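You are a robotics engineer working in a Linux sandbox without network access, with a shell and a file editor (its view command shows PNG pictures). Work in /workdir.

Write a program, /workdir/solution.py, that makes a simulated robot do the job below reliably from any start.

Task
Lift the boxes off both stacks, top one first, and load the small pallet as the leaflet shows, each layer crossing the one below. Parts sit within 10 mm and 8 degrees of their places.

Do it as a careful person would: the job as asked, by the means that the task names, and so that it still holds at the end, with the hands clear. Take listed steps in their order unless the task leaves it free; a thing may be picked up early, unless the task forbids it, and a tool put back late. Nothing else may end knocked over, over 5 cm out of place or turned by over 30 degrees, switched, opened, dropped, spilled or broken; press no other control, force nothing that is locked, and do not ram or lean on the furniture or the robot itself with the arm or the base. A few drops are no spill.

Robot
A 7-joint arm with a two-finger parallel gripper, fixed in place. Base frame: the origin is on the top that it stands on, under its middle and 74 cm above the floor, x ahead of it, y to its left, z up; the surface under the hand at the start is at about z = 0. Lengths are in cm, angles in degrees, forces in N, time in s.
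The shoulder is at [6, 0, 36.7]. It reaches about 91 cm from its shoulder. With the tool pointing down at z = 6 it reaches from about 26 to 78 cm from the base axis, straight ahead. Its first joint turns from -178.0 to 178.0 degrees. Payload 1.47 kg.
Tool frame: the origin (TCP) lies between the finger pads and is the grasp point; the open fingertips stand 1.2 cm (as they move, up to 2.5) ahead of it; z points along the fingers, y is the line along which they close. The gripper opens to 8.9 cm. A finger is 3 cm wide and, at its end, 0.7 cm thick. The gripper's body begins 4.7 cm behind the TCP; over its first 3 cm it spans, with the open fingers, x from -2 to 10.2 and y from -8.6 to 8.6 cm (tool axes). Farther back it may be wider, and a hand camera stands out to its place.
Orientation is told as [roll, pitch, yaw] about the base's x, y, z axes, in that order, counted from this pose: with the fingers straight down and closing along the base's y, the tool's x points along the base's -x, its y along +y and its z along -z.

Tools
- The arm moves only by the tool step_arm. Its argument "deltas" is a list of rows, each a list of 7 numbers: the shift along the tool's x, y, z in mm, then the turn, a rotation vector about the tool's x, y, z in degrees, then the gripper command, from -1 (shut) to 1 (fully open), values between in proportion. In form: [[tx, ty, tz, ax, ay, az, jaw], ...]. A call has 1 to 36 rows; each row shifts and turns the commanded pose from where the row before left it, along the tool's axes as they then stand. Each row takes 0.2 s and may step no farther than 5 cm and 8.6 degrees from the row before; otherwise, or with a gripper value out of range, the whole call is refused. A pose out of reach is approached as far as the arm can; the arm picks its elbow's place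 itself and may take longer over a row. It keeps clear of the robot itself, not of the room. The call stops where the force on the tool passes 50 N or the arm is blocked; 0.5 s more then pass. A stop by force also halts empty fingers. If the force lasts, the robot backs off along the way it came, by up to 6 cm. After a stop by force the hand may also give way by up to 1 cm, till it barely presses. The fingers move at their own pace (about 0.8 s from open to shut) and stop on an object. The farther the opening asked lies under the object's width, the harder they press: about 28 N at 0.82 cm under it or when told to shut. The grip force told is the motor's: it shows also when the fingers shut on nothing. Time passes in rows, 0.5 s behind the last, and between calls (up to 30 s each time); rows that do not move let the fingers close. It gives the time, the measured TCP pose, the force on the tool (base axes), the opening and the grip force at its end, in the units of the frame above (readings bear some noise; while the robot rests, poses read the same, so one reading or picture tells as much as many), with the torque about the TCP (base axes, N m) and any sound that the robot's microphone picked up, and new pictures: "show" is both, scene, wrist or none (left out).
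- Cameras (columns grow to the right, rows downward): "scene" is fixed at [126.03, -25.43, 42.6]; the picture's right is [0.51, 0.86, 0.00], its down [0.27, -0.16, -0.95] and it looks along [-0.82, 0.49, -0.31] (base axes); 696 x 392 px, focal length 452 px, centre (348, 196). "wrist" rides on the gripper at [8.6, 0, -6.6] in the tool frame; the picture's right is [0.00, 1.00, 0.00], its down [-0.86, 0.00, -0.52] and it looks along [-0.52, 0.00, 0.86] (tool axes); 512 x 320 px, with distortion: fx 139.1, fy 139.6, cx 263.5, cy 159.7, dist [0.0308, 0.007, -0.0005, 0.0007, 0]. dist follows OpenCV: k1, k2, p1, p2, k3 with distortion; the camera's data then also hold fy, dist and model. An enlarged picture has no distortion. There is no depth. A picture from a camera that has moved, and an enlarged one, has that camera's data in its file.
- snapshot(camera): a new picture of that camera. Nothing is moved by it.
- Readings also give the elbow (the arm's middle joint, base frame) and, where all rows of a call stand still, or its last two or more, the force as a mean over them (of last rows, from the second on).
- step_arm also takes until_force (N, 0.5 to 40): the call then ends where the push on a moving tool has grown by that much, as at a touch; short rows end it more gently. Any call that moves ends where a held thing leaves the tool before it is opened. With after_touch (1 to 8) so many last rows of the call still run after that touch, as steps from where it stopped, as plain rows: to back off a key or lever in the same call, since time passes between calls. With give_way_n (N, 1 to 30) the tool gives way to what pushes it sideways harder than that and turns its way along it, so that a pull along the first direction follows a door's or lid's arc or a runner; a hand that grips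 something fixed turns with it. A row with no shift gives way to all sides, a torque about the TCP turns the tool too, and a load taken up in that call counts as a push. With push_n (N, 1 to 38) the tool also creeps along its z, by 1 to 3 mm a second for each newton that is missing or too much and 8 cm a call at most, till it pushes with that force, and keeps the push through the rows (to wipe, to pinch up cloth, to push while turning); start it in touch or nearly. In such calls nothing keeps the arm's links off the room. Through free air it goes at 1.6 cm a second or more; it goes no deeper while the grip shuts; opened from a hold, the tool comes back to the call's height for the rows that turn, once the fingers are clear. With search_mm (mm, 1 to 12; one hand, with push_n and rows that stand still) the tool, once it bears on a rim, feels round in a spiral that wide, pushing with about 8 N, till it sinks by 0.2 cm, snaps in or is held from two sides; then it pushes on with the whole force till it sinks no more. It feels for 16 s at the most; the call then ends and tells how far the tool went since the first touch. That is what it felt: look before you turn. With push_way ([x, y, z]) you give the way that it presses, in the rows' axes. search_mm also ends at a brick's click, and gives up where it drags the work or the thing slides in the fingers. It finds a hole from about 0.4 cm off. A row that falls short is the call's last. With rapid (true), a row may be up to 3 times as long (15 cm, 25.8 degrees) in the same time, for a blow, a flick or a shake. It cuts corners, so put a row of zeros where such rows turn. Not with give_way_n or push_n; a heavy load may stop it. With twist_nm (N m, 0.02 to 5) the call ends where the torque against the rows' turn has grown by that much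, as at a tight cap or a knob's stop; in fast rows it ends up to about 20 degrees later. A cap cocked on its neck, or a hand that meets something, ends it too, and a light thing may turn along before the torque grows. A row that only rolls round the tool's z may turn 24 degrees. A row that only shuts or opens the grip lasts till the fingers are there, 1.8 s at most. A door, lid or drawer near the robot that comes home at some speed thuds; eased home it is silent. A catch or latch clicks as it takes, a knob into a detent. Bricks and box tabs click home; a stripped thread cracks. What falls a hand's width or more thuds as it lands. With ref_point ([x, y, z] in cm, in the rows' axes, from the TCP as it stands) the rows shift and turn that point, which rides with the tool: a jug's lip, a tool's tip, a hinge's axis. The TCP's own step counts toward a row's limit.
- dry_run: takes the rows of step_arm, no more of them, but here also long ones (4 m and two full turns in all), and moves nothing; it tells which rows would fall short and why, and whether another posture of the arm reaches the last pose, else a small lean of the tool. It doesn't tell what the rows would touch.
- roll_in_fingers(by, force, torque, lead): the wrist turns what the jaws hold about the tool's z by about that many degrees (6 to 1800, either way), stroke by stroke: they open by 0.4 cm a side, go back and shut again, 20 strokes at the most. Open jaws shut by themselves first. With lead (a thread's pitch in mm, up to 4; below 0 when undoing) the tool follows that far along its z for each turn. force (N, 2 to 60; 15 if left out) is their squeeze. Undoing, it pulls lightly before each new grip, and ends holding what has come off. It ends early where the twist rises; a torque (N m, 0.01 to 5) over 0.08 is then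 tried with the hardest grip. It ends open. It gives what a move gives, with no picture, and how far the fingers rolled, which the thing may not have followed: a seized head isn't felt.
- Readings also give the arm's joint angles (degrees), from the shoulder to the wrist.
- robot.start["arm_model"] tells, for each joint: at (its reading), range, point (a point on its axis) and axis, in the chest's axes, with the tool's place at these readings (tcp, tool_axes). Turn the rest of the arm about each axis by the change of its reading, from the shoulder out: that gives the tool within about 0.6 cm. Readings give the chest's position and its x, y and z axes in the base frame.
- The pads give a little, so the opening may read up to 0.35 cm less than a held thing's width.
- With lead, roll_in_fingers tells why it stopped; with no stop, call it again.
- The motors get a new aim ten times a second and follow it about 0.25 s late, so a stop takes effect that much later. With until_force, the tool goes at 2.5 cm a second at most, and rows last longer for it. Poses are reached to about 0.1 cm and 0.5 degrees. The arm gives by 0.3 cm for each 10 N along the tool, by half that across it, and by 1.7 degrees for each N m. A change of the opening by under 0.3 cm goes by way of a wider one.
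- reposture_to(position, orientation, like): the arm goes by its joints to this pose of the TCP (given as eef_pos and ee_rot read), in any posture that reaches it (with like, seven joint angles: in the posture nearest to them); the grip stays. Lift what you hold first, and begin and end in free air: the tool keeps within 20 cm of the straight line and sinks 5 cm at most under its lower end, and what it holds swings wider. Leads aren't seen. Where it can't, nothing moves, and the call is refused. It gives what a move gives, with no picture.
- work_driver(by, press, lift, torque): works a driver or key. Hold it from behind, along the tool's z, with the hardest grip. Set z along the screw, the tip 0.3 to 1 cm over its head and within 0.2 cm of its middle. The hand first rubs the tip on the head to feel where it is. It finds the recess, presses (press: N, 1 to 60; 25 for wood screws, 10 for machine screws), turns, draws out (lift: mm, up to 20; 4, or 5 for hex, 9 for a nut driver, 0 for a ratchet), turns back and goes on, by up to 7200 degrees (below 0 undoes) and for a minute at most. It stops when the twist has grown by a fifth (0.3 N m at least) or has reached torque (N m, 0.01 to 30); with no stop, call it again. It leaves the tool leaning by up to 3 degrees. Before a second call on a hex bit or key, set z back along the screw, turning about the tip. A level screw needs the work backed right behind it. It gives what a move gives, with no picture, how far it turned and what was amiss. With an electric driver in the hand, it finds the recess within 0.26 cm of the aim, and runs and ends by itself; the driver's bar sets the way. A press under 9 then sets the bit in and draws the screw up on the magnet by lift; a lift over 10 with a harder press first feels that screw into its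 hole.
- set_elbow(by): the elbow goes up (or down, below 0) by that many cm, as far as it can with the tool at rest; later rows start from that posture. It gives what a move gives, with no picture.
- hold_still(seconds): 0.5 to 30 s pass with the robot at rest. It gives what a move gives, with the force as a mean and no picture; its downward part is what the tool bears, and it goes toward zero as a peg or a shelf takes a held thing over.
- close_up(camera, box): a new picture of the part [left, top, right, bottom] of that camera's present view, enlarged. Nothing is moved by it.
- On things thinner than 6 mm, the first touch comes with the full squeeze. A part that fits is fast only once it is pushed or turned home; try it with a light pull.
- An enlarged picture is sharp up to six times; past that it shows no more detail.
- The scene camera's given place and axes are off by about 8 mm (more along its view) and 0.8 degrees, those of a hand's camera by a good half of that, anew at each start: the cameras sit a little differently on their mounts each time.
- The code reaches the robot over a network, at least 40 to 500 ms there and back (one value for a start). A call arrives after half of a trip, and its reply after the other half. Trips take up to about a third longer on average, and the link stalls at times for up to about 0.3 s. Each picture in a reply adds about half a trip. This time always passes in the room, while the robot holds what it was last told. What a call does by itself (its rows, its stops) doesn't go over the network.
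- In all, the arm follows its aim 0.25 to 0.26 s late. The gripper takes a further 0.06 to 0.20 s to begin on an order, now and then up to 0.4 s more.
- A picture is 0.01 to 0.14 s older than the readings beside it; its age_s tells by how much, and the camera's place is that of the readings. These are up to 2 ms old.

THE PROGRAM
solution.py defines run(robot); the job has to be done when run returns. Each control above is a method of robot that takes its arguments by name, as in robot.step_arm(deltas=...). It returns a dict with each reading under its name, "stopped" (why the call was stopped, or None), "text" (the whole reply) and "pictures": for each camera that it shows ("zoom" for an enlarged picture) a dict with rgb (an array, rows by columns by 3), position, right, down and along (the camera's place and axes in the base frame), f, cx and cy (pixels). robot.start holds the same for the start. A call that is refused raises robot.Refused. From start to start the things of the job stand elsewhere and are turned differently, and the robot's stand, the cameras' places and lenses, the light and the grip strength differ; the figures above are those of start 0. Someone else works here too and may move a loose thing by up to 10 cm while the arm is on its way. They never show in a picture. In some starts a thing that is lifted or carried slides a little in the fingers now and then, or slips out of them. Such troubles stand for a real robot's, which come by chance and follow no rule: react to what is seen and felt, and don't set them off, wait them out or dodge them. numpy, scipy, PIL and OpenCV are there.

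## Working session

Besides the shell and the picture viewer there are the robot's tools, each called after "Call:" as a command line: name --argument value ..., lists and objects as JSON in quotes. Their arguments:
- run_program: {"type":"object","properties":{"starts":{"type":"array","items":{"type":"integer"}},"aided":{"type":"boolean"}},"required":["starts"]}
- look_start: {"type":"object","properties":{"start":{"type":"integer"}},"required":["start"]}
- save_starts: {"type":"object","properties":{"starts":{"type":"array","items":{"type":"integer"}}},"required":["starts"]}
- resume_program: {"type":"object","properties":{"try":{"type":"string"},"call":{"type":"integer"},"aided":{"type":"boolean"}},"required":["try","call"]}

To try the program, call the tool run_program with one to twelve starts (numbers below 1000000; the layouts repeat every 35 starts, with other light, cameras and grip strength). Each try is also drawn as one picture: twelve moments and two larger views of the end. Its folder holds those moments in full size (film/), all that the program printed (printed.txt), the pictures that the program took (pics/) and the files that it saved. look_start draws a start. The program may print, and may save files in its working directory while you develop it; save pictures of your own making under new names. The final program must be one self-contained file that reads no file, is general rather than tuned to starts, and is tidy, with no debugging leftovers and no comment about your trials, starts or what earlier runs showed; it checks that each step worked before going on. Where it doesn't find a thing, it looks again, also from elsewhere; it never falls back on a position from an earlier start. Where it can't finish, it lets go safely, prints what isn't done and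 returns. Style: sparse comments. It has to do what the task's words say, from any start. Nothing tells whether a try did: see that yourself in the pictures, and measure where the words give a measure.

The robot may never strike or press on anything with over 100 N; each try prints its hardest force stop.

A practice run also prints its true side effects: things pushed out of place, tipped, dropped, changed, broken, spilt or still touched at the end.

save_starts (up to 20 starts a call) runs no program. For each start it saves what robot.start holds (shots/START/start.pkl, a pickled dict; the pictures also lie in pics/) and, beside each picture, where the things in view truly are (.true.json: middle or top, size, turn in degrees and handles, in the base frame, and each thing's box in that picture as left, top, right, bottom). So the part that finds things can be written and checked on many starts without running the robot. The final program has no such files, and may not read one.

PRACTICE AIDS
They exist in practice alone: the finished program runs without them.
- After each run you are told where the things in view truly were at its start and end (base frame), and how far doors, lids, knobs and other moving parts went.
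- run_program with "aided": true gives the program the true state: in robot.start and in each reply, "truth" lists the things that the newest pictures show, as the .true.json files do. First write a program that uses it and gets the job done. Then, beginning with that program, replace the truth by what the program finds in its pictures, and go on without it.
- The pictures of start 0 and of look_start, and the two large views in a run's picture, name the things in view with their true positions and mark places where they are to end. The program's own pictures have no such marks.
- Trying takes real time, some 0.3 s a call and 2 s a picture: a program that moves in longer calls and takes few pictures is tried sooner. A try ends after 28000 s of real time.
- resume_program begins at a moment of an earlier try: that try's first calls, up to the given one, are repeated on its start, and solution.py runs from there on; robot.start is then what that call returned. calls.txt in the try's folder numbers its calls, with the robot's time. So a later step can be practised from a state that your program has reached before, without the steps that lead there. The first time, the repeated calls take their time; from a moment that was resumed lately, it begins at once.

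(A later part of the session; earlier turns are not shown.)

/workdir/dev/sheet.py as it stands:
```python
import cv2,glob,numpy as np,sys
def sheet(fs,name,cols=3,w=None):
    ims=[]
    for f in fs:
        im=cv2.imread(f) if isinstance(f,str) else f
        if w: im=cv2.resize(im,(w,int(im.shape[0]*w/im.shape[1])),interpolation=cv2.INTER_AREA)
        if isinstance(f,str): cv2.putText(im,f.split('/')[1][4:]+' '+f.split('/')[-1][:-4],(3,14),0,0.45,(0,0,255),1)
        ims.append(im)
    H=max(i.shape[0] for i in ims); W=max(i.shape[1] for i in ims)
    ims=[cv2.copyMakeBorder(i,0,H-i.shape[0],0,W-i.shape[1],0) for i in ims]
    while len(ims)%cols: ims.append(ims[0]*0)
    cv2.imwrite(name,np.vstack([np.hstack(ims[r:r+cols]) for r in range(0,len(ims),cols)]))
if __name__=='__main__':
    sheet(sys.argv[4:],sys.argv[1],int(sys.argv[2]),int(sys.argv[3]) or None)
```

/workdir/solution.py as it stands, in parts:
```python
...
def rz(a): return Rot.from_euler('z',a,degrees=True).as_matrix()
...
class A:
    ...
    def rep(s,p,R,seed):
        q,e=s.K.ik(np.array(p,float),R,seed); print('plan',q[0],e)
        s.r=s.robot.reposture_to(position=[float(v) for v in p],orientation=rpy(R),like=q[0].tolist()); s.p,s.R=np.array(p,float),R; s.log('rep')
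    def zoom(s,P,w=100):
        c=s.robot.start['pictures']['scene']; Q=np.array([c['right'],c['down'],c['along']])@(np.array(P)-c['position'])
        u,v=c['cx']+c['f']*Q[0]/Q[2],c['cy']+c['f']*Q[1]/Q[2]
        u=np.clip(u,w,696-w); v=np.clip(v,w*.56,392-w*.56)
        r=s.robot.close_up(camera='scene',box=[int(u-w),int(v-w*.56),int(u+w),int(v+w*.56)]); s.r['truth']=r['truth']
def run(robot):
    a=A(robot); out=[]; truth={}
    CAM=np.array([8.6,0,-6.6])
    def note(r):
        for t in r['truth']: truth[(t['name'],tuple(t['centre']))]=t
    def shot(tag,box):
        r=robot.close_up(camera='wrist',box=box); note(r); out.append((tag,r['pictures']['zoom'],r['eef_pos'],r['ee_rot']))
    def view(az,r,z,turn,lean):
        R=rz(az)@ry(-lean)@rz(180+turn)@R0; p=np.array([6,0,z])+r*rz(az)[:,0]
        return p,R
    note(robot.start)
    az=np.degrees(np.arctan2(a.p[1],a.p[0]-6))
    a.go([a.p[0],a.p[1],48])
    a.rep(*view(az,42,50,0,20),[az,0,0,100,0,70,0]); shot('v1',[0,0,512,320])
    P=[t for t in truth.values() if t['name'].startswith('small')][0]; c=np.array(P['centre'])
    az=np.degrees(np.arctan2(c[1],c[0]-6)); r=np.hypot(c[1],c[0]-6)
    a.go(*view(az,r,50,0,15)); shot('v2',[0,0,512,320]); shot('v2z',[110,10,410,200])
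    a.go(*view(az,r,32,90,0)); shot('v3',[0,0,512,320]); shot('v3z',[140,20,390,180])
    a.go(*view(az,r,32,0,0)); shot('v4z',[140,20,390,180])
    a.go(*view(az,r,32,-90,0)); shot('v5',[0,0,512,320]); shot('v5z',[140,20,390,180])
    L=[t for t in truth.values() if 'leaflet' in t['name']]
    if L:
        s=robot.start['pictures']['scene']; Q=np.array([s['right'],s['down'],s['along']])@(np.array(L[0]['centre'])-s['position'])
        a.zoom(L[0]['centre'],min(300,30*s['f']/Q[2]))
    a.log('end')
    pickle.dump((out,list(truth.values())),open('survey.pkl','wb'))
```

Call:
run_program --starts '[0,1,2,3,4,5,6,7,8,9,10,11]' --aided true

```text
start 0: the program crashed; ended at 5 s after 3 calls; force stops 0; side effects: none; picture: runs/009_start0/film.png
truly, at the start (base frame, cm): wide flat box middle [27.3, 15.8, 16.9], turned 35.0 degrees; brown gearbox box middle [23.4, 13.3, 12.0], turned 124.0 degrees; brown gearbox box middle [31.2, 18.4, 12.0], turned 123.0 degrees; brown gearbox box middle [68.8, 12.8, 12.0], turned -101.0 degrees; brown gearbox box middle [82.6, 10.6, 12.0], turned -98.0 degrees; white coupling box middle [23.2, 13.3, 7.2], turned 124.0 degrees; white coupling box middle [31.1, 18.6, 7.2], turned 124.0 degrees; white coupling box middle [68.9, 12.5, 7.2], turned -101.0 degrees; white coupling box middle [82.6, 10.8, 7.2], turned -99.0 degrees; green filter box middle [23.3, 13.2, 2.4], turned 123.0 degrees; green filter box middle [31.4, 18.4, 2.4], turned 123.0 degrees; green filter box middle [68.8, 12.5, 2.4], turned -100.0 degrees; green filter box middle [82.7, 11.0, 2.4], turned -97.0 degrees; small pallet middle [52.0, 12.0, 1.6], turned 0.0 degrees
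truly, at the end (base frame, cm): wide flat box middle [27.3, 15.8, 16.9], turned 35.0 degrees; brown gearbox box middle [23.4, 13.3, 12.0], turned 124.0 degrees; brown gearbox box middle [31.2, 18.4, 12.0], turned 123.0 degrees; brown gearbox box middle [68.8, 12.8, 12.0], turned -101.0 degrees; brown gearbox box middle [82.6, 10.6, 12.0], turned -98.0 degrees; white coupling box middle [23.2, 13.3, 7.2], turned 124.0 degrees; white coupling box middle [31.1, 18.6, 7.2], turned 124.0 degrees; white coupling box middle [68.9, 12.5, 7.2], turned -101.0 degrees; white coupling box middle [82.6, 10.8, 7.2], turned -99.0 degrees; green filter box middle [23.3, 13.2, 2.4], turned 123.0 degrees; green filter box middle [31.4, 18.4, 2.4], turned 123.0 degrees; green filter box middle [68.8, 12.5, 2.4], turned -100.0 degrees; green filter box middle [82.7, 11.0, 2.4], turned -97.0 degrees
plan [  3.98 -26.36  -0.01 120.43  -0.    65.93  -0.01] [0.]
rep 4.8 [47.94, 2.92, 50.01] [0.2, 20.0, -176.1] q [4, -26, 0, 120, 0, 66, 0] F [-0.8, -0.7, -0.6] T [-0.01, -0.01, -0.01] o 8.86 0.1  
Traceback (most recent call last):
  File "solution.py", line 103, in run
    a.rep(*view(az,42,50,0,20),[az,0,0,100,0,70,0]); shot('v1',[0,0,512,320])
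                                                     ~~~~^^^^^^^^^^^^^^^^^^^^
  File "solution.py", line 96, in shot
    r=robot.close_up(camera='wrist',box=box); note(r); out.append((tag,r['pictures']['zoom'],r['eef_pos'],r['ee_rot']))
                                                                                             ~^^^^^^^^^^^
KeyError: 'eef_pos'

start 1: the program crashed; ended at 5 s after 3 calls; force stops 0; side effects: none; picture: runs/009_start1/film.png
truly, at the start (base frame, cm): wide flat box middle [7.4, -38.3, 16.9], turned -3.0 degrees; brown gearbox box middle [2.8, -37.9, 12.0], turned 86.0 degrees; brown gearbox box middle [12.1, -38.6, 12.0], turned 85.0 degrees; brown gearbox box middle [56.1, -22.4, 12.0], turned -43.0 degrees; brown gearbox box middle [53.5, -40.5, 12.0], turned -61.0 degrees; white coupling box middle [2.7, -37.7, 7.2], turned 86.0 degrees; white coupling box middle [12.1, -38.4, 7.2], turned 86.0 degrees; white coupling box middle [56.4, -22.5, 7.2], turned -43.0 degrees; white coupling box middle [53.3, -40.4, 7.2], turned -62.0 degrees; green filter box middle [2.7, -37.9, 2.4], turned 85.0 degrees; green filter box middle [12.2, -38.8, 2.4], turned 85.0 degrees; green filter box middle [56.3, -22.6, 2.4], turned -43.0 degrees; green filter box middle [53.3, -40.2, 2.4], turned -60.0 degrees; small pallet middle [32.0, -28.0, 1.6], turned 0.0 degrees; pallet load leaflet middle [53.1, 3.2, 13.3], turned 4.0 degrees
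truly, at the end (base frame, cm): wide flat box middle [7.4, -38.3, 16.9], turned -3.0 degrees; brown gearbox box middle [2.8, -37.9, 12.0], turned 86.0 degrees; brown gearbox box middle [12.1, -38.6, 12.0], turned 85.0 degrees; brown gearbox box middle [56.1, -22.4, 12.0], turned -43.0 degrees; brown gearbox box middle [53.5, -40.5, 12.0], turned -61.0 degrees; white coupling box middle [2.7, -37.7, 7.2], turned 86.0 degrees; white coupling box middle [12.1, -38.4, 7.2], turned 86.0 degrees; white coupling box middle [56.4, -22.5, 7.2], turned -43.0 degrees; white coupling box middle [53.3, -40.4, 7.2], turned -62.0 degrees; green filter box middle [2.7, -37.9, 2.4], turned 85.0 degrees; green filter box middle [12.2, -38.8, 2.4], turned 85.0 degrees; green filter box middle [56.3, -22.6, 2.4], turned -43.0 degrees; green filter box middle [53.3, -40.2, 2.4], turned -60.0 degrees
plan [-34.7  -26.35   0.   120.4   -0.    65.95  -0.  ] [0.]
rep 4.8 [40.54, -23.88, 50.0] [0.1, 20.0, 145.3] q [-35, -26, 0, 120, 0, 66, 0] F [-0.4, 0.1, 0.2] T [0.02, -0.02, -0.01] o 8.87 0.0  
Traceback (most recent call last):
  File "solution.py", line 103, in run
    a.rep(*view(az,42,50,0,20),[az,0,0,100,0,70,0]); shot('v1',[0,0,512,320])
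                                                     ~~~~^^^^^^^^^^^^^^^^^^^^
  File "solution.py", line 96, in shot
    r=robot.close_up(camera='wrist',box=box); note(r); out.append((tag,r['pictures']['zoom'],r['eef_pos'],r['ee_rot']))
                                                                                             ~^^^^^^^^^^^
KeyError: 'eef_pos'

start 2: the program crashed; ended at 5 s after 3 calls; force stops 0; side effects: none; picture: runs/009_start2/film.png
truly, at the start (base frame, cm): wide flat box middle [74.8, -15.8, 16.9], turned 178.0 degrees; brown gearbox box middle [79.5, -16.1, 12.0], turned -93.0 degrees; brown gearbox box middle [70.1, -15.6, 12.0], turned -94.0 degrees; brown gearbox box middle [32.0, -17.9, 12.0], turned 83.0 degrees; brown gearbox box middle [28.9, 0.4, 12.0], turned -7.0 degrees; white coupling box middle [79.5, -16.3, 7.2], turned -93.0 degrees; white coupling box middle [70.1, -15.8, 7.2], turned -93.0 degrees; white coupling box middle [31.9, -17.6, 7.2], turned 83.0 degrees; white coupling box middle [28.7, 0.3, 7.2], turned -7.0 degrees; green filter box middle [79.5, -16.1, 2.4], turned -94.0 degrees; green filter box middle [70.0, -15.4, 2.4], turned -95.0 degrees; green filter box middle [31.9, -17.6, 2.4], turned 83.0 degrees; green filter box middle [28.5, 0.4, 2.4], turned -6.0 degrees; pallet load leaflet middle [30.6, -48.0, 13.3], turned 173.0 degrees; small pallet middle [48.0, -12.0, 1.6], turned -180.0 degrees
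truly, at the end (base frame, cm): wide flat box middle [74.8, -15.8, 16.9], turned 178.0 degrees; brown gearbox box middle [79.5, -16.1, 12.0], turned -93.0 degrees; brown gearbox box middle [70.1, -15.6, 12.0], turned -94.0 degrees; brown gearbox box middle [32.0, -17.9, 12.0], turned 83.0 degrees; brown gearbox box middle [28.9, 0.4, 12.0], turned -7.0 degrees; white coupling box middle [79.5, -16.3, 7.2], turned -93.0 degrees; white coupling box middle [70.1, -15.8, 7.2], turned -93.0 degrees; white coupling box middle [31.9, -17.6, 7.2], turned 83.0 degrees; white coupling box middle [28.7, 0.3, 7.2], turned -7.0 degrees; green filter box middle [79.5, -16.1, 2.4], turned -94.0 degrees; green filter box middle [70.0, -15.4, 2.4], turned -95.0 degrees; green filter box middle [31.9, -17.6, 2.4], turned 83.0 degrees; green filter box middle [28.5, 0.4, 2.4], turned -6.0 degrees
plan [-46.98 -26.33  -0.   120.41   0.    65.93  -0.  ] [0.]
rep 4.9 [34.64, -30.69, 50.0] [0.1, 20.1, 133.0] q [-47, -26, 0, 120, 0, 66, 0] F [0.2, -0.3, 1.4] T [0.0, 0.0, 0.01] o 8.87 0.0  
Traceback (most recent call last):
  File "solution.py", line 103, in run
    a.rep(*view(az,42,50,0,20),[az,0,0,100,0,70,0]); shot('v1',[0,0,512,320])
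                                                     ~~~~^^^^^^^^^^^^^^^^^^^^
  File "solution.py", line 96, in shot
    r=robot.close_up(camera='wrist',box=box); note(r); out.append((tag,r['pictures']['zoom'],r['eef_pos'],r['ee_rot']))
                                                                                             ~^^^^^^^^^^^
KeyError: 'eef_pos'

start 3: the program crashed; ended at 5 s after 3 calls; force stops 0; side effects: none; picture: runs/009_start3/film.png
truly, at the start (base frame, cm): wide flat box middle [5.7, -30.8, 16.9], turned 17.0 degrees; brown gearbox box middle [1.2, -32.0, 12.0], turned 106.0 degrees; brown gearbox box middle [10.1, -29.5, 12.0], turned 105.0 degrees; brown gearbox box middle [52.1, -29.4, 12.0], turned -35.0 degrees; brown gearbox box middle [68.0, -23.6, 12.0], turned 97.0 degrees; white coupling box middle [1.0, -31.9, 7.2], turned 106.0 degrees; white coupling box middle [10.1, -29.3, 7.2], turned 106.0 degrees; white coupling box middle [52.4, -29.5, 7.2], turned -35.0 degrees; white coupling box middle [68.1, -23.7, 7.2], turned 96.0 degrees; green filter box middle [1.1, -32.0, 2.4], turned 105.0 degrees; green filter box middle [10.4, -29.6, 2.4], turned 105.0 degrees; green filter box middle [52.3, -29.5, 2.4], turned -35.0 degrees; green filter box middle [68.0, -24.0, 2.4], turned 98.0 degrees; pallet load leaflet middle [45.9, -1.6, 13.3], turned 9.0 degrees; small pallet middle [32.0, -28.0, 1.6], turned 0.0 degrees
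truly, at the end (base frame, cm): wide flat box middle [5.7, -30.8, 16.9], turned 17.0 degrees; brown gearbox box middle [1.2, -32.0, 12.0], turned 106.0 degrees; brown gearbox box middle [10.1, -29.5, 12.0], turned 105.0 degrees; brown gearbox box middle [52.1, -29.4, 12.0], turned -35.0 degrees; brown gearbox box middle [68.0, -23.6, 12.0], turned 97.0 degrees; white coupling box middle [1.0, -31.9, 7.2], turned 106.0 degrees; white coupling box middle [10.1, -29.3, 7.2], turned 106.0 degrees; white coupling box middle [52.4, -29.5, 7.2], turned -35.0 degrees; white coupling box middle [68.1, -23.7, 7.2], turned 96.0 degrees; green filter box middle [1.1, -32.0, 2.4], turned 105.0 degrees; green filter box middle [10.4, -29.6, 2.4], turned 105.0 degrees; green filter box middle [52.3, -29.5, 2.4], turned -35.0 degrees; green filter box middle [68.0, -24.0, 2.4], turned 98.0 degrees; pallet load leaflet middle [45.9, -1.6, 13.3], turned 9.0 degrees
plan [-18.09 -26.33  -0.01 120.39  -0.    65.94  -0.01] [0.]
rep 4.8 [45.94, -13.06, 49.97] [0.0, 20.0, 162.0] q [-18, -26, 0, 120, 0, 66, 0] F [-0.4, -0.4, -0.4] T [-0.02, -0.02, -0.03] o 8.88 0.0  
Traceback (most recent call last):
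  File "solution.py", line 103, in run
    a.rep(*view(az,42,50,0,20),[az,0,0,100,0,70,0]); shot('v1',[0,0,512,320])
                                                     ~~~~^^^^^^^^^^^^^^^^^^^^
  File "solution.py", line 96, in shot
    r=robot.close_up(camera='wrist',box=box); note(r); out.append((tag,r['pictures']['zoom'],r['eef_pos'],r['ee_rot']))
                                                                                             ~^^^^^^^^^^^
KeyError: 'eef_pos'

start 4: the program crashed; ended at 6 s after 3 calls; force stops 0; side effects: none; picture: runs/009_start4/film.png
truly, at the start (base frame, cm): wide flat box middle [27.9, -23.1, 16.9], turned 67.0 degrees; brown gearbox box middle [25.9, -27.3, 12.0], turned 156.0 degrees; brown gearbox box middle [29.8, -18.8, 12.0], turned 155.0 degrees; brown gearbox box middle [54.7, 23.6, 12.0], turned -178.0 degrees; brown gearbox box middle [68.2, 33.7, 12.0], turned 116.0 degrees; white coupling box middle [25.7, -27.3, 7.2], turned 156.0 degrees; white coupling box middle [29.6, -18.7, 7.2], turned 156.0 degrees; white coupling box middle [54.5, 23.4, 7.2], turned -178.0 degrees; white coupling box middle [68.3, 33.6, 7.2], turned 115.0 degrees; green filter box middle [25.9, -27.4, 2.4], turned 155.0 degrees; green filter box middle [30.0, -18.7, 2.4], turned 155.0 degrees; green filter box middle [54.4, 23.5, 2.4], turned -178.0 degrees; green filter box middle [68.3, 33.4, 2.4], turned 117.0 degrees; small pallet middle [42.4, 2.8, 1.6], turned 45.0 degrees
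truly, at the end (base frame, cm): wide flat box middle [27.9, -23.1, 16.9], turned 67.0 degrees; brown gearbox box middle [25.9, -27.3, 12.0], turned 156.0 degrees; brown gearbox box middle [29.8, -18.8, 12.0], turned 155.0 degrees; brown gearbox box middle [54.7, 23.6, 12.0], turned -178.0 degrees; brown gearbox box middle [68.2, 33.7, 12.0], turned 116.0 degrees; white coupling box middle [25.7, -27.3, 7.2], turned 156.0 degrees; white coupling box middle [29.6, -18.7, 7.2], turned 156.0 degrees; white coupling box middle [54.5, 23.4, 7.2], turned -178.0 degrees; white coupling box middle [68.3, 33.6, 7.2], turned 115.0 degrees; green filter box middle [25.9, -27.4, 2.4], turned 155.0 degrees; green filter box middle [30.0, -18.7, 2.4], turned 155.0 degrees; green filter box middle [54.4, 23.5, 2.4], turned -178.0 degrees; green filter box middle [68.3, 33.4, 2.4], turned 117.0 degrees
plan [-23.93 -26.34  -0.01 120.4   -0.    65.94  -0.01] [0.]
rep 5.2 [44.34, -17.05, 49.93] [-0.3, 20.1, 156.0] q [-24, -26, 0, 121, 0, 66, 0] F [-0.2, -0.9, 0.0] T [-0.01, 0.0, 0.04] o 8.86 0.1  
Traceback (most recent call last):
  File "solution.py", line 103, in run
    a.rep(*view(az,42,50,0,20),[az,0,0,100,0,70,0]); shot('v1',[0,0,512,320])
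                                                     ~~~~^^^^^^^^^^^^^^^^^^^^
  File "solution.py", line 96, in shot
    r=robot.close_up(camera='wrist',box=box); note(r); out.append((tag,r['pictures']['zoom'],r['eef_pos'],r['ee_rot']))
                                                                                             ~^^^^^^^^^^^
KeyError: 'eef_pos'

start 5: the program crashed; ended at 5 s after 3 calls; force stops 0; side effects: none; picture: runs/009_start5/film.png
truly, at the start (base frame, cm): wide flat box middle [25.2, -18.8, 16.9], turned 67.0 degrees; brown gearbox box middle [23.3, -23.0, 12.0], turned 157.0 degrees; brown gearbox box middle [27.1, -14.5, 12.0], turned 155.0 degrees; brown gearbox box middle [52.1, 23.5, 12.0], turned 75.0 degrees; brown gearbox box middle [66.6, 14.7, 12.0], turned 85.0 degrees; white coupling box middle [23.1, -23.1, 7.2], turned 157.0 degrees; white coupling box middle [26.9, -14.4, 7.2], turned 156.0 degrees; white coupling box middle [52.1, 23.8, 7.2], turned 75.0 degrees; white coupling box middle [66.6, 14.6, 7.2], turned 85.0 degrees; green filter box middle [23.3, -23.1, 2.4], turned 156.0 degrees; green filter box middle [27.3, -14.4, 2.4], turned 155.0 degrees; green filter box middle [52.1, 23.8, 2.4], turned 75.0 degrees; green filter box middle [66.5, 14.4, 2.4], turned 86.0 degrees; small pallet middle [42.4, 2.8, 1.6], turned 45.0 degrees
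truly, at the end (base frame, cm): wide flat box middle [25.2, -18.8, 16.9], turned 67.0 degrees; brown gearbox box middle [23.3, -23.0, 12.0], turned 157.0 degrees; brown gearbox box middle [27.1, -14.5, 12.0], turned 155.0 degrees; brown gearbox box middle [52.1, 23.5, 12.0], turned 75.0 degrees; brown gearbox box middle [66.6, 14.7, 12.0], turned 85.0 degrees; white coupling box middle [23.1, -23.1, 7.2], turned 157.0 degrees; white coupling box middle [26.9, -14.4, 7.2], turned 156.0 degrees; white coupling box middle [52.1, 23.8, 7.2], turned 75.0 degrees; white coupling box middle [66.6, 14.6, 7.2], turned 85.0 degrees; green filter box middle [23.3, -23.1, 2.4], turned 156.0 degrees; green filter box middle [27.3, -14.4, 2.4], turned 155.0 degrees; green filter box middle [52.1, 23.8, 2.4], turned 75.0 degrees; green filter box middle [66.5, 14.4, 2.4], turned 86.0 degrees
plan [ -5.16 -26.34   0.   120.41  -0.    65.93   0.01] [0.]
rep 5.1 [47.83, -3.8, 49.97] [-0.2, 20.2, 174.7] q [-5, -26, 0, 121, 0, 66, 0] F [-0.7, -0.3, 0.3] T [0.04, -0.04, -0.02] o 8.89 0.1  
Traceback (most recent call last):
  File "solution.py", line 103, in run
    a.rep(*view(az,42,50,0,20),[az,0,0,100,0,70,0]); shot('v1',[0,0,512,320])
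                                                     ~~~~^^^^^^^^^^^^^^^^^^^^
  File "solution.py", line 96, in shot
    r=robot.close_up(camera='wrist',box=box); note(r); out.append((tag,r['pictures']['zoom'],r['eef_pos'],r['ee_rot']))
                                                                                             ~^^^^^^^^^^^
KeyError: 'eef_pos'

start 6: the program crashed; ended at 6 s after 3 calls; force stops 0; side effects: none; picture: runs/009_start6/film.png
truly, at the start (base frame, cm): wide flat box middle [32.6, 12.4, 16.9], turned -26.0 degrees; brown gearbox box middle [28.5, 14.6, 12.0], turned 63.0 degrees; brown gearbox box middle [36.8, 10.3, 12.0], turned 62.0 degrees; brown gearbox box middle [73.8, -3.6, 12.0], turned -71.0 degrees; brown gearbox box middle [86.8, 14.2, 12.0], turned -84.0 degrees; white coupling box middle [28.5, 14.8, 7.2], turned 63.0 degrees; white coupling box middle [36.9, 10.5, 7.2], turned 63.0 degrees; white coupling box middle [74.0, -3.8, 7.2], turned -72.0 degrees; white coupling box middle [86.7, 14.3, 7.2], turned -85.0 degrees; green filter box middle [28.4, 14.6, 2.4], turned 62.0 degrees; green filter box middle [36.9, 10.1, 2.4], turned 62.0 degrees; green filter box middle [74.0, -3.8, 2.4], turned -71.0 degrees; green filter box middle [86.8, 14.5, 2.4], turned -83.0 degrees; small pallet middle [57.0, 7.0, 1.6], turned 0.0 degrees
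truly, at the end (base frame, cm): wide flat box middle [32.6, 12.4, 16.9], turned -26.0 degrees; brown gearbox box middle [28.5, 14.6, 12.0], turned 63.0 degrees; brown gearbox box middle [36.8, 10.3, 12.0], turned 62.0 degrees; brown gearbox box middle [73.8, -3.6, 12.0], turned -71.0 degrees; brown gearbox box middle [86.8, 14.2, 12.0], turned -84.0 degrees; white coupling box middle [28.5, 14.8, 7.2], turned 63.0 degrees; white coupling box middle [36.9, 10.5, 7.2], turned 63.0 degrees; white coupling box middle [74.0, -3.8, 7.2], turned -72.0 degrees; white coupling box middle [86.7, 14.3, 7.2], turned -85.0 degrees; green filter box middle [28.4, 14.6, 2.4], turned 62.0 degrees; green filter box middle [36.9, 10.1, 2.4], turned 62.0 degrees; green filter box middle [74.0, -3.8, 2.4], turned -71.0 degrees; green filter box middle [86.8, 14.5, 2.4], turned -83.0 degrees
plan [ 29.22 -26.34  -0.01 120.4   -0.    65.94  -0.01] [0.]
rep 5.2 [42.64, 20.5, 49.98] [0.2, 19.8, -150.6] q [31, -26, -1, 120, -1, 66, 0] F [0.0, 0.1, 0.3] T [0.0, 0.0, 0.01] o 8.87 0.1  
Traceback (most recent call last):
  File "solution.py", line 103, in run
    a.rep(*view(az,42,50,0,20),[az,0,0,100,0,70,0]); shot('v1',[0,0,512,320])
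                                                     ~~~~^^^^^^^^^^^^^^^^^^^^
  File "solution.py", line 96, in shot
    r=robot.close_up(camera='wrist',box=box); note(r); out.append((tag,r['pictures']['zoom'],r['eef_pos'],r['ee_rot']))
                                                                                             ~^^^^^^^^^^^
KeyError: 'eef_pos'

start 7: the program crashed; ended at 5 s after 3 calls; force stops 0; side effects: none; picture: runs/009_start7/film.png
truly, at the start (base frame, cm): wide flat box middle [23.0, -16.5, 16.9], turned 39.0 degrees; brown gearbox box middle [19.3, -19.4, 12.0], turned 129.0 degrees; brown gearbox box middle [26.7, -13.6, 12.0], turned 127.0 degrees; brown gearbox box middle [40.4, 28.3, 12.0], turned 60.0 degrees; brown gearbox box middle [55.6, 35.6, 12.0], turned -62.0 degrees; white coupling box middle [19.2, -19.3, 7.2], turned 129.0 degrees; white coupling box middle [26.6, -13.4, 7.2], turned 128.0 degrees; white coupling box middle [40.4, 28.6, 7.2], turned 60.0 degrees; white coupling box middle [55.4, 35.7, 7.2], turned -63.0 degrees; green filter box middle [19.3, -19.4, 2.4], turned 128.0 degrees; green filter box middle [26.9, -13.6, 2.4], turned 127.0 degrees; green filter box middle [40.5, 28.6, 2.4], turned 60.0 degrees; green filter box middle [55.4, 35.9, 2.4], turned -61.0 degrees; small pallet middle [31.8, 6.4, 1.6], turned 45.0 degrees
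truly, at the end (base frame, cm): wide flat box middle [23.0, -16.5, 16.9], turned 39.0 degrees; brown gearbox box middle [19.3, -19.4, 12.0], turned 129.0 degrees; brown gearbox box middle [26.7, -13.6, 12.0], turned 127.0 degrees; brown gearbox box middle [40.4, 28.3, 12.0], turned 60.0 degrees; brown gearbox box middle [55.6, 35.6, 12.0], turned -62.0 degrees; white coupling box middle [19.2, -19.3, 7.2], turned 129.0 degrees; white coupling box middle [26.6, -13.4, 7.2], turned 128.0 degrees; white coupling box middle [40.4, 28.6, 7.2], turned 60.0 degrees; white coupling box middle [55.4, 35.7, 7.2], turned -63.0 degrees; green filter box middle [19.3, -19.4, 2.4], turned 128.0 degrees; green filter box middle [26.9, -13.6, 2.4], turned 127.0 degrees; green filter box middle [40.5, 28.6, 2.4], turned 60.0 degrees; green filter box middle [55.4, 35.9, 2.4], turned -61.0 degrees
plan [ 20.95 -26.33   0.   120.4    0.    65.92  -0.01] [0.]
rep 4.5 [45.18, 15.03, 50.0] [0.0, 19.8, -159.2] q [20, -26, 1, 120, 0, 66, 0] F [-1.8, 0.1, 0.3] T [-0.01, 0.0, -0.02] o 8.86 0.1  
Traceback (most recent call last):
  File "solution.py", line 103, in run
    a.rep(*view(az,42,50,0,20),[az,0,0,100,0,70,0]); shot('v1',[0,0,512,320])
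                                                     ~~~~^^^^^^^^^^^^^^^^^^^^
  File "solution.py", line 96, in shot
    r=robot.close_up(camera='wrist',box=box); note(r); out.append((tag,r['pictures']['zoom'],r['eef_pos'],r['ee_rot']))
                                                                                             ~^^^^^^^^^^^
KeyError: 'eef_pos'

start 8: the program crashed; ended at 5 s after 3 calls; force stops 0; side effects: none; picture: runs/009_start8/film.png
truly, at the start (base frame, cm): wide flat box middle [25.7, -10.4, 16.9], turned 59.0 degrees; brown gearbox box middle [23.2, -14.3, 12.0], turned 149.0 degrees; brown gearbox box middle [28.1, -6.4, 12.0], turned 148.0 degrees; brown gearbox box middle [61.4, 11.9, 12.0], turned -46.0 degrees; brown gearbox box middle [57.7, 27.9, 12.0], turned -41.0 degrees; white coupling box middle [23.0, -14.3, 7.2], turned 149.0 degrees; white coupling box middle [28.0, -6.2, 7.2], turned 149.0 degrees; white coupling box middle [61.6, 11.8, 7.2], turned -47.0 degrees; white coupling box middle [57.5, 28.0, 7.2], turned -42.0 degrees; green filter box middle [23.2, -14.4, 2.4], turned 148.0 degrees; green filter box middle [28.3, -6.3, 2.4], turned 147.0 degrees; green filter box middle [61.6, 11.7, 2.4], turned -46.0 degrees; green filter box middle [57.4, 28.2, 2.4], turned -40.0 degrees; pallet load leaflet middle [22.7, 44.4, 13.3], turned 52.0 degrees; small pallet middle [42.4, 9.9, 1.6], turned 45.0 degrees
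truly, at the end (base frame, cm): wide flat box middle [25.7, -10.4, 16.9], turned 59.0 degrees; brown gearbox box middle [23.2, -14.3, 12.0], turned 149.0 degrees; brown gearbox box middle [28.1, -6.4, 12.0], turned 148.0 degrees; brown gearbox box middle [61.4, 11.9, 12.0], turned -46.0 degrees; brown gearbox box middle [57.7, 27.9, 12.0], turned -41.0 degrees; white coupling box middle [23.0, -14.3, 7.2], turned 149.0 degrees; white coupling box middle [28.0, -6.2, 7.2], turned 149.0 degrees; white coupling box middle [61.6, 11.8, 7.2], turned -47.0 degrees; white coupling box middle [57.5, 28.0, 7.2], turned -42.0 degrees; green filter box middle [23.2, -14.4, 2.4], turned 148.0 degrees; green filter box middle [28.3, -6.3, 2.4], turned 147.0 degrees; green filter box middle [61.6, 11.7, 2.4], turned -46.0 degrees; green filter box middle [57.4, 28.2, 2.4], turned -40.0 degrees
plan [ 39.29 -26.34  -0.01 120.4   -0.    65.93  -0.01] [0.]
rep 4.9 [38.55, 26.6, 50.02] [-0.1, 19.8, -140.9] q [37, -26, 2, 120, 1, 66, -1] F [0.7, 0.1, 0.2] T [-0.02, 0.01, 0.0] o 8.88 0.2  
Traceback (most recent call last):
  File "solution.py", line 103, in run
    a.rep(*view(az,42,50,0,20),[az,0,0,100,0,70,0]); shot('v1',[0,0,512,320])
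                                                     ~~~~^^^^^^^^^^^^^^^^^^^^
  File "solution.py", line 96, in shot
    r=robot.close_up(camera='wrist',box=box); note(r); out.append((tag,r['pictures']['zoom'],r['eef_pos'],r['ee_rot']))
                                                                                             ~^^^^^^^^^^^
KeyError: 'eef_pos'

start 9: the program crashed; ended at 5 s after 3 calls; force stops 0; side effects: none; picture: runs/009_start9/film.png
truly, at the start (base frame, cm): wide flat box middle [34.1, -25.3, 16.9], turned 42.0 degrees; brown gearbox box middle [30.6, -28.4, 12.0], turned 132.0 degrees; brown gearbox box middle [37.6, -22.2, 12.0], turned 131.0 degrees; brown gearbox box middle [57.6, 16.0, 12.0], turned 124.0 degrees; brown gearbox box middle [66.8, 24.1, 12.0], turned -69.0 degrees; white coupling box middle [30.4, -28.3, 7.2], turned 132.0 degrees; white coupling box middle [37.5, -22.0, 7.2], turned 132.0 degrees; white coupling box middle [57.4, 16.1, 7.2], turned 123.0 degrees; white coupling box middle [66.7, 24.2, 7.2], turned -70.0 degrees; green filter box middle [30.5, -28.5, 2.4], turned 131.0 degrees; green filter box middle [37.8, -22.2, 2.4], turned 130.0 degrees; green filter box middle [57.4, 16.2, 2.4], turned 124.0 degrees; green filter box middle [66.6, 24.5, 2.4], turned -69.0 degrees; pallet load leaflet middle [39.8, 41.8, 13.3], turned 43.0 degrees
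truly, at the end (base frame, cm): wide flat box middle [34.1, -25.3, 16.9], turned 42.0 degrees; brown gearbox box middle [37.6, -22.2, 12.0], turned 131.0 degrees; brown gearbox box middle [57.6, 16.0, 12.0], turned 124.0 degrees; brown gearbox box middle [66.8, 24.1, 12.0], turned -69.0 degrees; white coupling box middle [37.5, -22.0, 7.2], turned 132.0 degrees; white coupling box middle [57.4, 16.1, 7.2], turned 123.0 degrees; white coupling box middle [66.7, 24.2, 7.2], turned -70.0 degrees; green filter box middle [37.8, -22.2, 2.4], turned 130.0 degrees; green filter box middle [57.4, 16.2, 2.4], turned 124.0 degrees; green filter box middle [66.6, 24.5, 2.4], turned -69.0 degrees; pallet load leaflet middle [39.8, 41.8, 13.3], turned 43.0 degrees
plan [ 38.28 -26.33  -0.   120.4   -0.    65.93  -0.  ] [0.]
rep 4.9 [38.99, 25.99, 49.96] [0.0, 19.8, -141.6] q [37, -26, 1, 120, 1, 66, -1] F [0.6, -0.2, -0.7] T [-0.02, 0.0, -0.01] o 8.89 0.2  
Traceback (most recent call last):
  File "solution.py", line 103, in run
    a.rep(*view(az,42,50,0,20),[az,0,0,100,0,70,0]); shot('v1',[0,0,512,320])
                                                     ~~~~^^^^^^^^^^^^^^^^^^^^
  File "solution.py", line 96, in shot
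    r=robot.close_up(camera='wrist',box=box); note(r); out.append((tag,r['pictures']['zoom'],r['eef_pos'],r['ee_rot']))
                                                                                             ~^^^^^^^^^^^
KeyError: 'eef_pos'

start 10: the program crashed; ended at 5 s after 3 calls; force stops 0; side effects: none; picture: runs/009_start10/film.png
truly, at the start (base frame, cm): wide flat box middle [25.9, -16.9, 16.9], turned 14.0 degrees; brown gearbox box middle [21.3, -17.9, 12.0], turned 104.0 degrees; brown gearbox box middle [30.4, -15.8, 12.0], turned 103.0 degrees; brown gearbox box middle [50.6, 19.4, 12.0], turned 157.0 degrees; brown gearbox box middle [65.3, 25.9, 12.0], turned 147.0 degrees; white coupling box middle [21.2, -17.8, 7.2], turned 104.0 degrees; white coupling box middle [30.4, -15.6, 7.2], turned 104.0 degrees; white coupling box middle [50.3, 19.3, 7.2], turned 157.0 degrees; white coupling box middle [65.5, 25.9, 7.2], turned 146.0 degrees; green filter box middle [21.2, -18.0, 2.4], turned 103.0 degrees; green filter box middle [30.6, -15.9, 2.4], turned 102.0 degrees; green filter box middle [50.4, 19.4, 2.4], turned 157.0 degrees; green filter box middle [65.7, 25.7, 2.4], turned 148.0 degrees; pallet load leaflet middle [35.6, 41.9, 13.3], turned 50.0 degrees
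truly, at the end (base frame, cm): wide flat box middle [25.9, -16.9, 16.9], turned 14.0 degrees; brown gearbox box middle [21.3, -17.9, 12.0], turned 104.0 degrees; brown gearbox box middle [30.4, -15.8, 12.0], turned 103.0 degrees; brown gearbox box middle [50.6, 19.4, 12.0], turned 157.0 degrees; brown gearbox box middle [65.3, 25.9, 12.0], turned 147.0 degrees; white coupling box middle [21.2, -17.8, 7.2], turned 104.0 degrees; white coupling box middle [30.4, -15.6, 7.2], turned 104.0 degrees; white coupling box middle [50.3, 19.3, 7.2], turned 157.0 degrees; white coupling box middle [65.5, 25.9, 7.2], turned 146.0 degrees; green filter box middle [21.2, -18.0, 2.4], turned 103.0 degrees; green filter box middle [30.6, -15.9, 2.4], turned 102.0 degrees; green filter box middle [50.4, 19.4, 2.4], turned 157.0 degrees; green filter box middle [65.7, 25.7, 2.4], turned 148.0 degrees; pallet load leaflet middle [35.6, 41.9, 13.3], turned 50.0 degrees
plan [ 45.03 -26.32  -0.01 120.37  -0.    65.94  -0.02] [0.]
rep 5.0 [35.66, 29.72, 49.98] [-0.3, 20.1, -135.0] q [44, -26, 1, 120, 1, 66, -1] F [0.8, 0.5, 0.3] T [0.03, 0.0, 0.02] o 8.91 0.0  
Traceback (most recent call last):
  File "solution.py", line 103, in run
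    a.rep(*view(az,42,50,0,20),[az,0,0,100,0,70,0]); shot('v1',[0,0,512,320])
                                                     ~~~~^^^^^^^^^^^^^^^^^^^^
  File "solution.py", line 96, in shot
    r=robot.close_up(camera='wrist',box=box); note(r); out.append((tag,r['pictures']['zoom'],r['eef_pos'],r['ee_rot']))
                                                                                             ~^^^^^^^^^^^
KeyError: 'eef_pos'

start 11: the program crashed; ended at 6 s after 3 calls; force stops 0; side effects: none; picture: runs/009_start11/film.png
truly, at the start (base frame, cm): wide flat box middle [27.8, -6.3, 16.9], turned -63.0 degrees; brown gearbox box middle [25.8, -2.1, 12.0], turned 26.0 degrees; brown gearbox box middle [29.9, -10.5, 12.0], turned 25.0 degrees; brown gearbox box middle [51.0, -44.7, 12.0], turned 17.0 degrees; brown gearbox box middle [69.7, -53.7, 12.0], turned -152.0 degrees; white coupling box middle [25.9, -1.9, 7.2], turned 26.0 degrees; white coupling box middle [30.1, -10.4, 7.2], turned 26.0 degrees; white coupling box middle [51.2, -44.5, 7.2], turned 17.0 degrees; white coupling box middle [69.8, -53.6, 7.2], turned -153.0 degrees; green filter box middle [29.8, -10.7, 2.4], turned 25.0 degrees; green filter box middle [51.2, -44.6, 2.4], turned 17.0 degrees; green filter box middle [70.1, -53.5, 2.4], turned -151.0 degrees; small pallet middle [38.2, -28.3, 1.6], turned -45.0 degrees
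truly, at the end (base frame, cm): wide flat box middle [27.8, -6.3, 16.9], turned -63.0 degrees; brown gearbox box middle [25.8, -2.1, 12.0], turned 26.0 degrees; brown gearbox box middle [29.9, -10.5, 12.0], turned 25.0 degrees; brown gearbox box middle [51.0, -44.7, 12.0], turned 17.0 degrees; brown gearbox box middle [69.7, -53.7, 12.0], turned -152.0 degrees; white coupling box middle [25.9, -1.9, 7.2], turned 26.0 degrees; white coupling box middle [30.1, -10.4, 7.2], turned 26.0 degrees; white coupling box middle [51.2, -44.5, 7.2], turned 17.0 degrees; white coupling box middle [69.8, -53.6, 7.2], turned -153.0 degrees; green filter box middle [29.8, -10.7, 2.4], turned 25.0 degrees; green filter box middle [51.2, -44.6, 2.4], turned 17.0 degrees; green filter box middle [70.1, -53.5, 2.4], turned -151.0 degrees
plan [-50.43 -26.33  -0.   120.41  -0.    65.92   0.  ] [0.]
rep 5.1 [32.72, -32.37, 49.97] [0.0, 19.9, 129.7] q [-50, -26, -1, 120, 0, 66, 0] F [-0.6, -0.4, 0.5] T [0.0, -0.02, -0.01] o 8.89 0.0  
Traceback (most recent call last):
  File "solution.py", line 103, in run
    a.rep(*view(az,42,50,0,20),[az,0,0,100,0,70,0]); shot('v1',[0,0,512,320])
                                                     ~~~~^^^^^^^^^^^^^^^^^^^^
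  File "solution.py", line 96, in shot
    r=robot.close_up(camera='wrist',box=box); note(r); out.append((tag,r['pictures']['zoom'],r['eef_pos'],r['ee_rot']))
                                                                                             ~^^^^^^^^^^^
KeyError: 'eef_pos'
```

```bash
cd /workdir; ls runs; ls -R $(ls -d runs/* | tail -1) | head -20
```

```text
002_start1
004_start1
005_start0
005_start1
006_start0
007_start1
008_start0
009_start0
009_start1
009_start10
009_start11
009_start2
009_start3
009_start4
009_start5
009_start6
009_start7
009_start8
009_start9
runs/009_start9:
calls.txt
film
film.png
pics
printed.txt
solution.py

runs/009_start9/film:
00_0s.png
01_0s.png
02_0s.png
03_5s.png
04_5s.png
05_5s.png
06_5s.png
07_5s.png
08_5s.png
09_5s.png
10_5s.png
```

```bash
cd /workdir; rm -rf runs/009_*; sed -i "s/r\['eef_pos'\],r\['ee_rot'\]))$/a.r['eef_pos'],a.r['ee_rot']))/; s/print('plan',q\[0\],e)/pass/; s/; s.log('rep')//; s/    a.log('end')/    print(a.r['stopped'],a.r['joint angles'])/" solution.py; cp solution.py dev/survey_prog.py; grep -n "def shot" -A1 solution.py
```

```text
95:    def shot(tag,box):
96-        r=robot.close_up(camera='wrist',box=box); note(r); out.append((tag,r['pictures']['zoom'],a.r['eef_pos'],a.r['ee_rot']))
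```

Call:
run_program --starts '[3]' --aided true

```text
start 3: the program ran to its end; ended at 20 s after 15 calls; force stops 0; side effects: none; picture: runs/010_start3/film.png
truly, at the start (base frame, cm): wide flat box middle [5.7, -30.8, 16.9], turned 17.0 degrees; brown gearbox box middle [1.2, -32.0, 12.0], turned 106.0 degrees; brown gearbox box middle [10.1, -29.5, 12.0], turned 105.0 degrees; brown gearbox box middle [52.1, -29.4, 12.0], turned -35.0 degrees; brown gearbox box middle [68.0, -23.6, 12.0], turned 97.0 degrees; white coupling box middle [1.0, -31.9, 7.2], turned 106.0 degrees; white coupling box middle [10.1, -29.3, 7.2], turned 106.0 degrees; white coupling box middle [52.4, -29.5, 7.2], turned -35.0 degrees; white coupling box middle [68.1, -23.7, 7.2], turned 96.0 degrees; green filter box middle [1.1, -32.0, 2.4], turned 105.0 degrees; green filter box middle [10.4, -29.6, 2.4], turned 105.0 degrees; green filter box middle [52.3, -29.5, 2.4], turned -35.0 degrees; green filter box middle [68.0, -24.0, 2.4], turned 98.0 degrees; pallet load leaflet middle [45.9, -1.6, 13.3], turned 9.0 degrees; small pallet middle [32.0, -28.0, 1.6], turned 0.0 degrees
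truly, at the end (base frame, cm): wide flat box middle [5.7, -30.8, 16.9], turned 17.0 degrees; brown gearbox box middle [1.2, -32.0, 12.0], turned 106.0 degrees; brown gearbox box middle [10.1, -29.5, 12.0], turned 105.0 degrees; brown gearbox box middle [52.1, -29.4, 12.0], turned -35.0 degrees; brown gearbox box middle [68.0, -23.6, 12.0], turned 97.0 degrees; white coupling box middle [1.0, -31.9, 7.2], turned 106.0 degrees; white coupling box middle [10.1, -29.3, 7.2], turned 106.0 degrees; white coupling box middle [52.4, -29.5, 7.2], turned -35.0 degrees; white coupling box middle [68.1, -23.7, 7.2], turned 96.0 degrees; green filter box middle [1.1, -32.0, 2.4], turned 105.0 degrees; green filter box middle [10.4, -29.6, 2.4], turned 105.0 degrees; green filter box middle [52.3, -29.5, 2.4], turned -35.0 degrees; green filter box middle [68.0, -24.0, 2.4], turned 98.0 degrees; small pallet middle [32.0, -28.0, 1.6], turned 0.0 degrees; pallet load leaflet middle [45.9, -1.6, 13.3], turned 9.0 degrees
None [-36.7, -16.4, -9.7, 134.7, -3.0, 61.7, 92.8]
```

```bash
cd /workdir; D=$(ls -d runs/* | tail -1); ls $D; python3 dev/sheet.py tmp/a.png 3 512 $D/pics/*_zoom.png
```

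```text
calls.txt
film
film.png
pics
printed.txt
solution.py
survey.pkl
```

View /workdir/tmp/a.png

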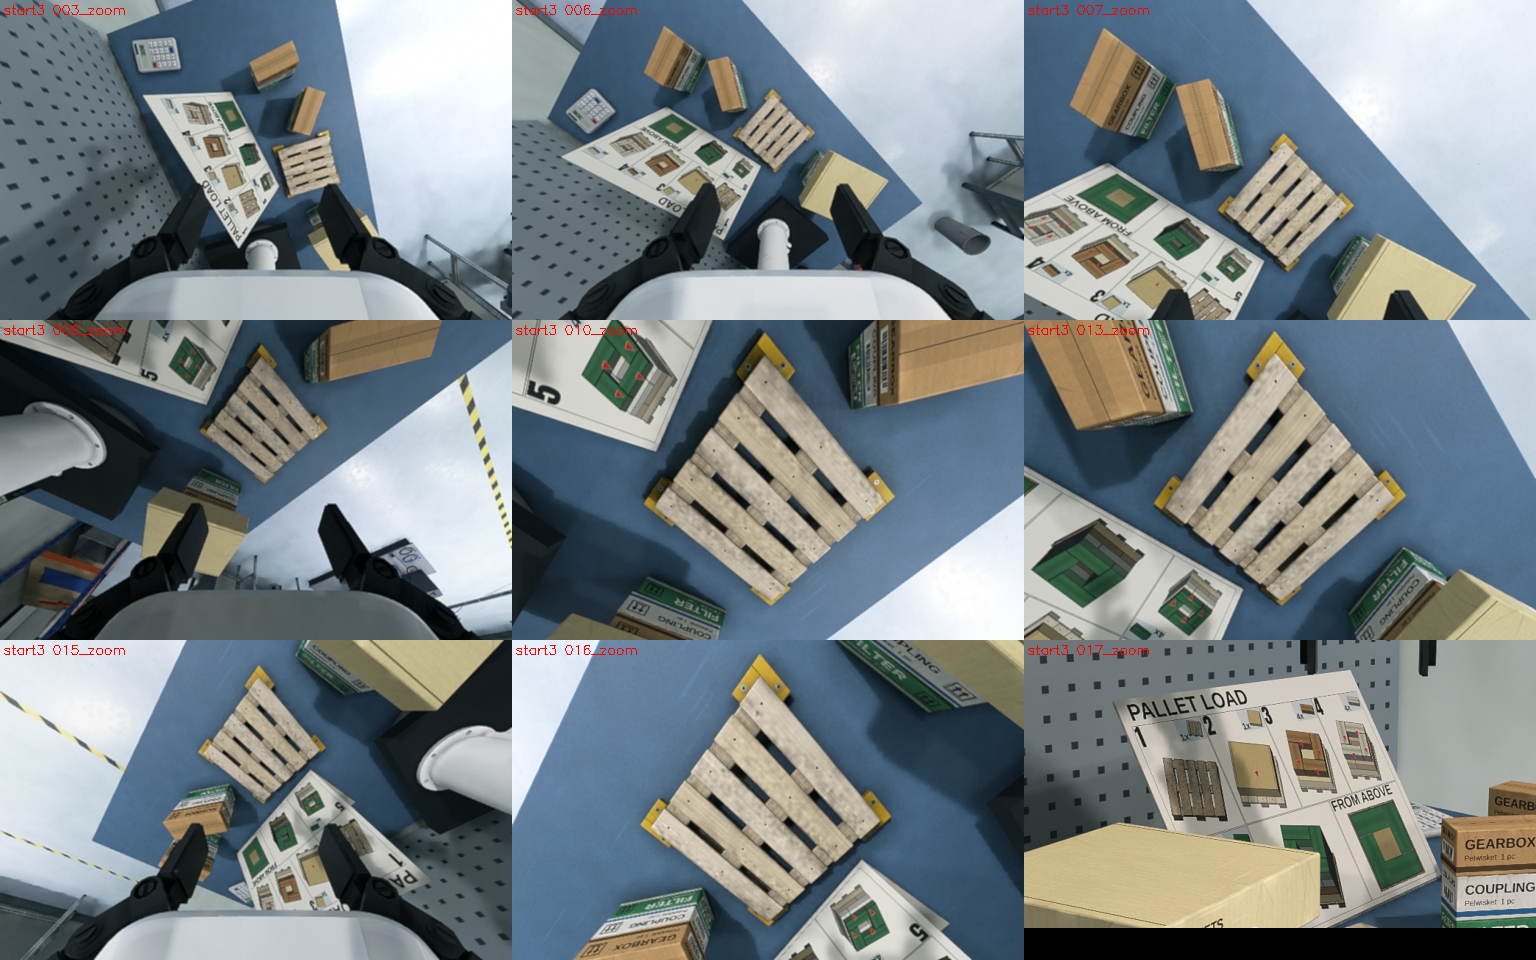

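```bash
cd /workdir; python3 - <<'E'
s=open('solution.py').read()
s=s.replace("view(az,42,50,0,20)","view(az,36,50,0,25)").replace("view(az,r,50,0,15)","view(az,max(r-8,33),50,0,22)")
s=s.replace("""        s=robot.start['pictures']['scene']; Q=np.array([s['right'],s['down'],s['along']])@(np.array(L[0]['centre'])-s['position'])
        a.zoom(L[0]['centre'],min(300,30*s['f']/Q[2]))""","""        s=robot.start['pictures']['scene']; Q=np.array([s['right'],s['down'],s['along']])@(np.array(L[0]['centre'])-s['position'])
        a.zoom(np.array(L[0]['centre'])+rz(L[0]['yaw'])[:,0]*8,min(300,21*s['f']/Q[2]))""")
open('solution.py','w').write(s)
E
cp solution.py dev/survey_prog.py
```

```text
(no output)
```

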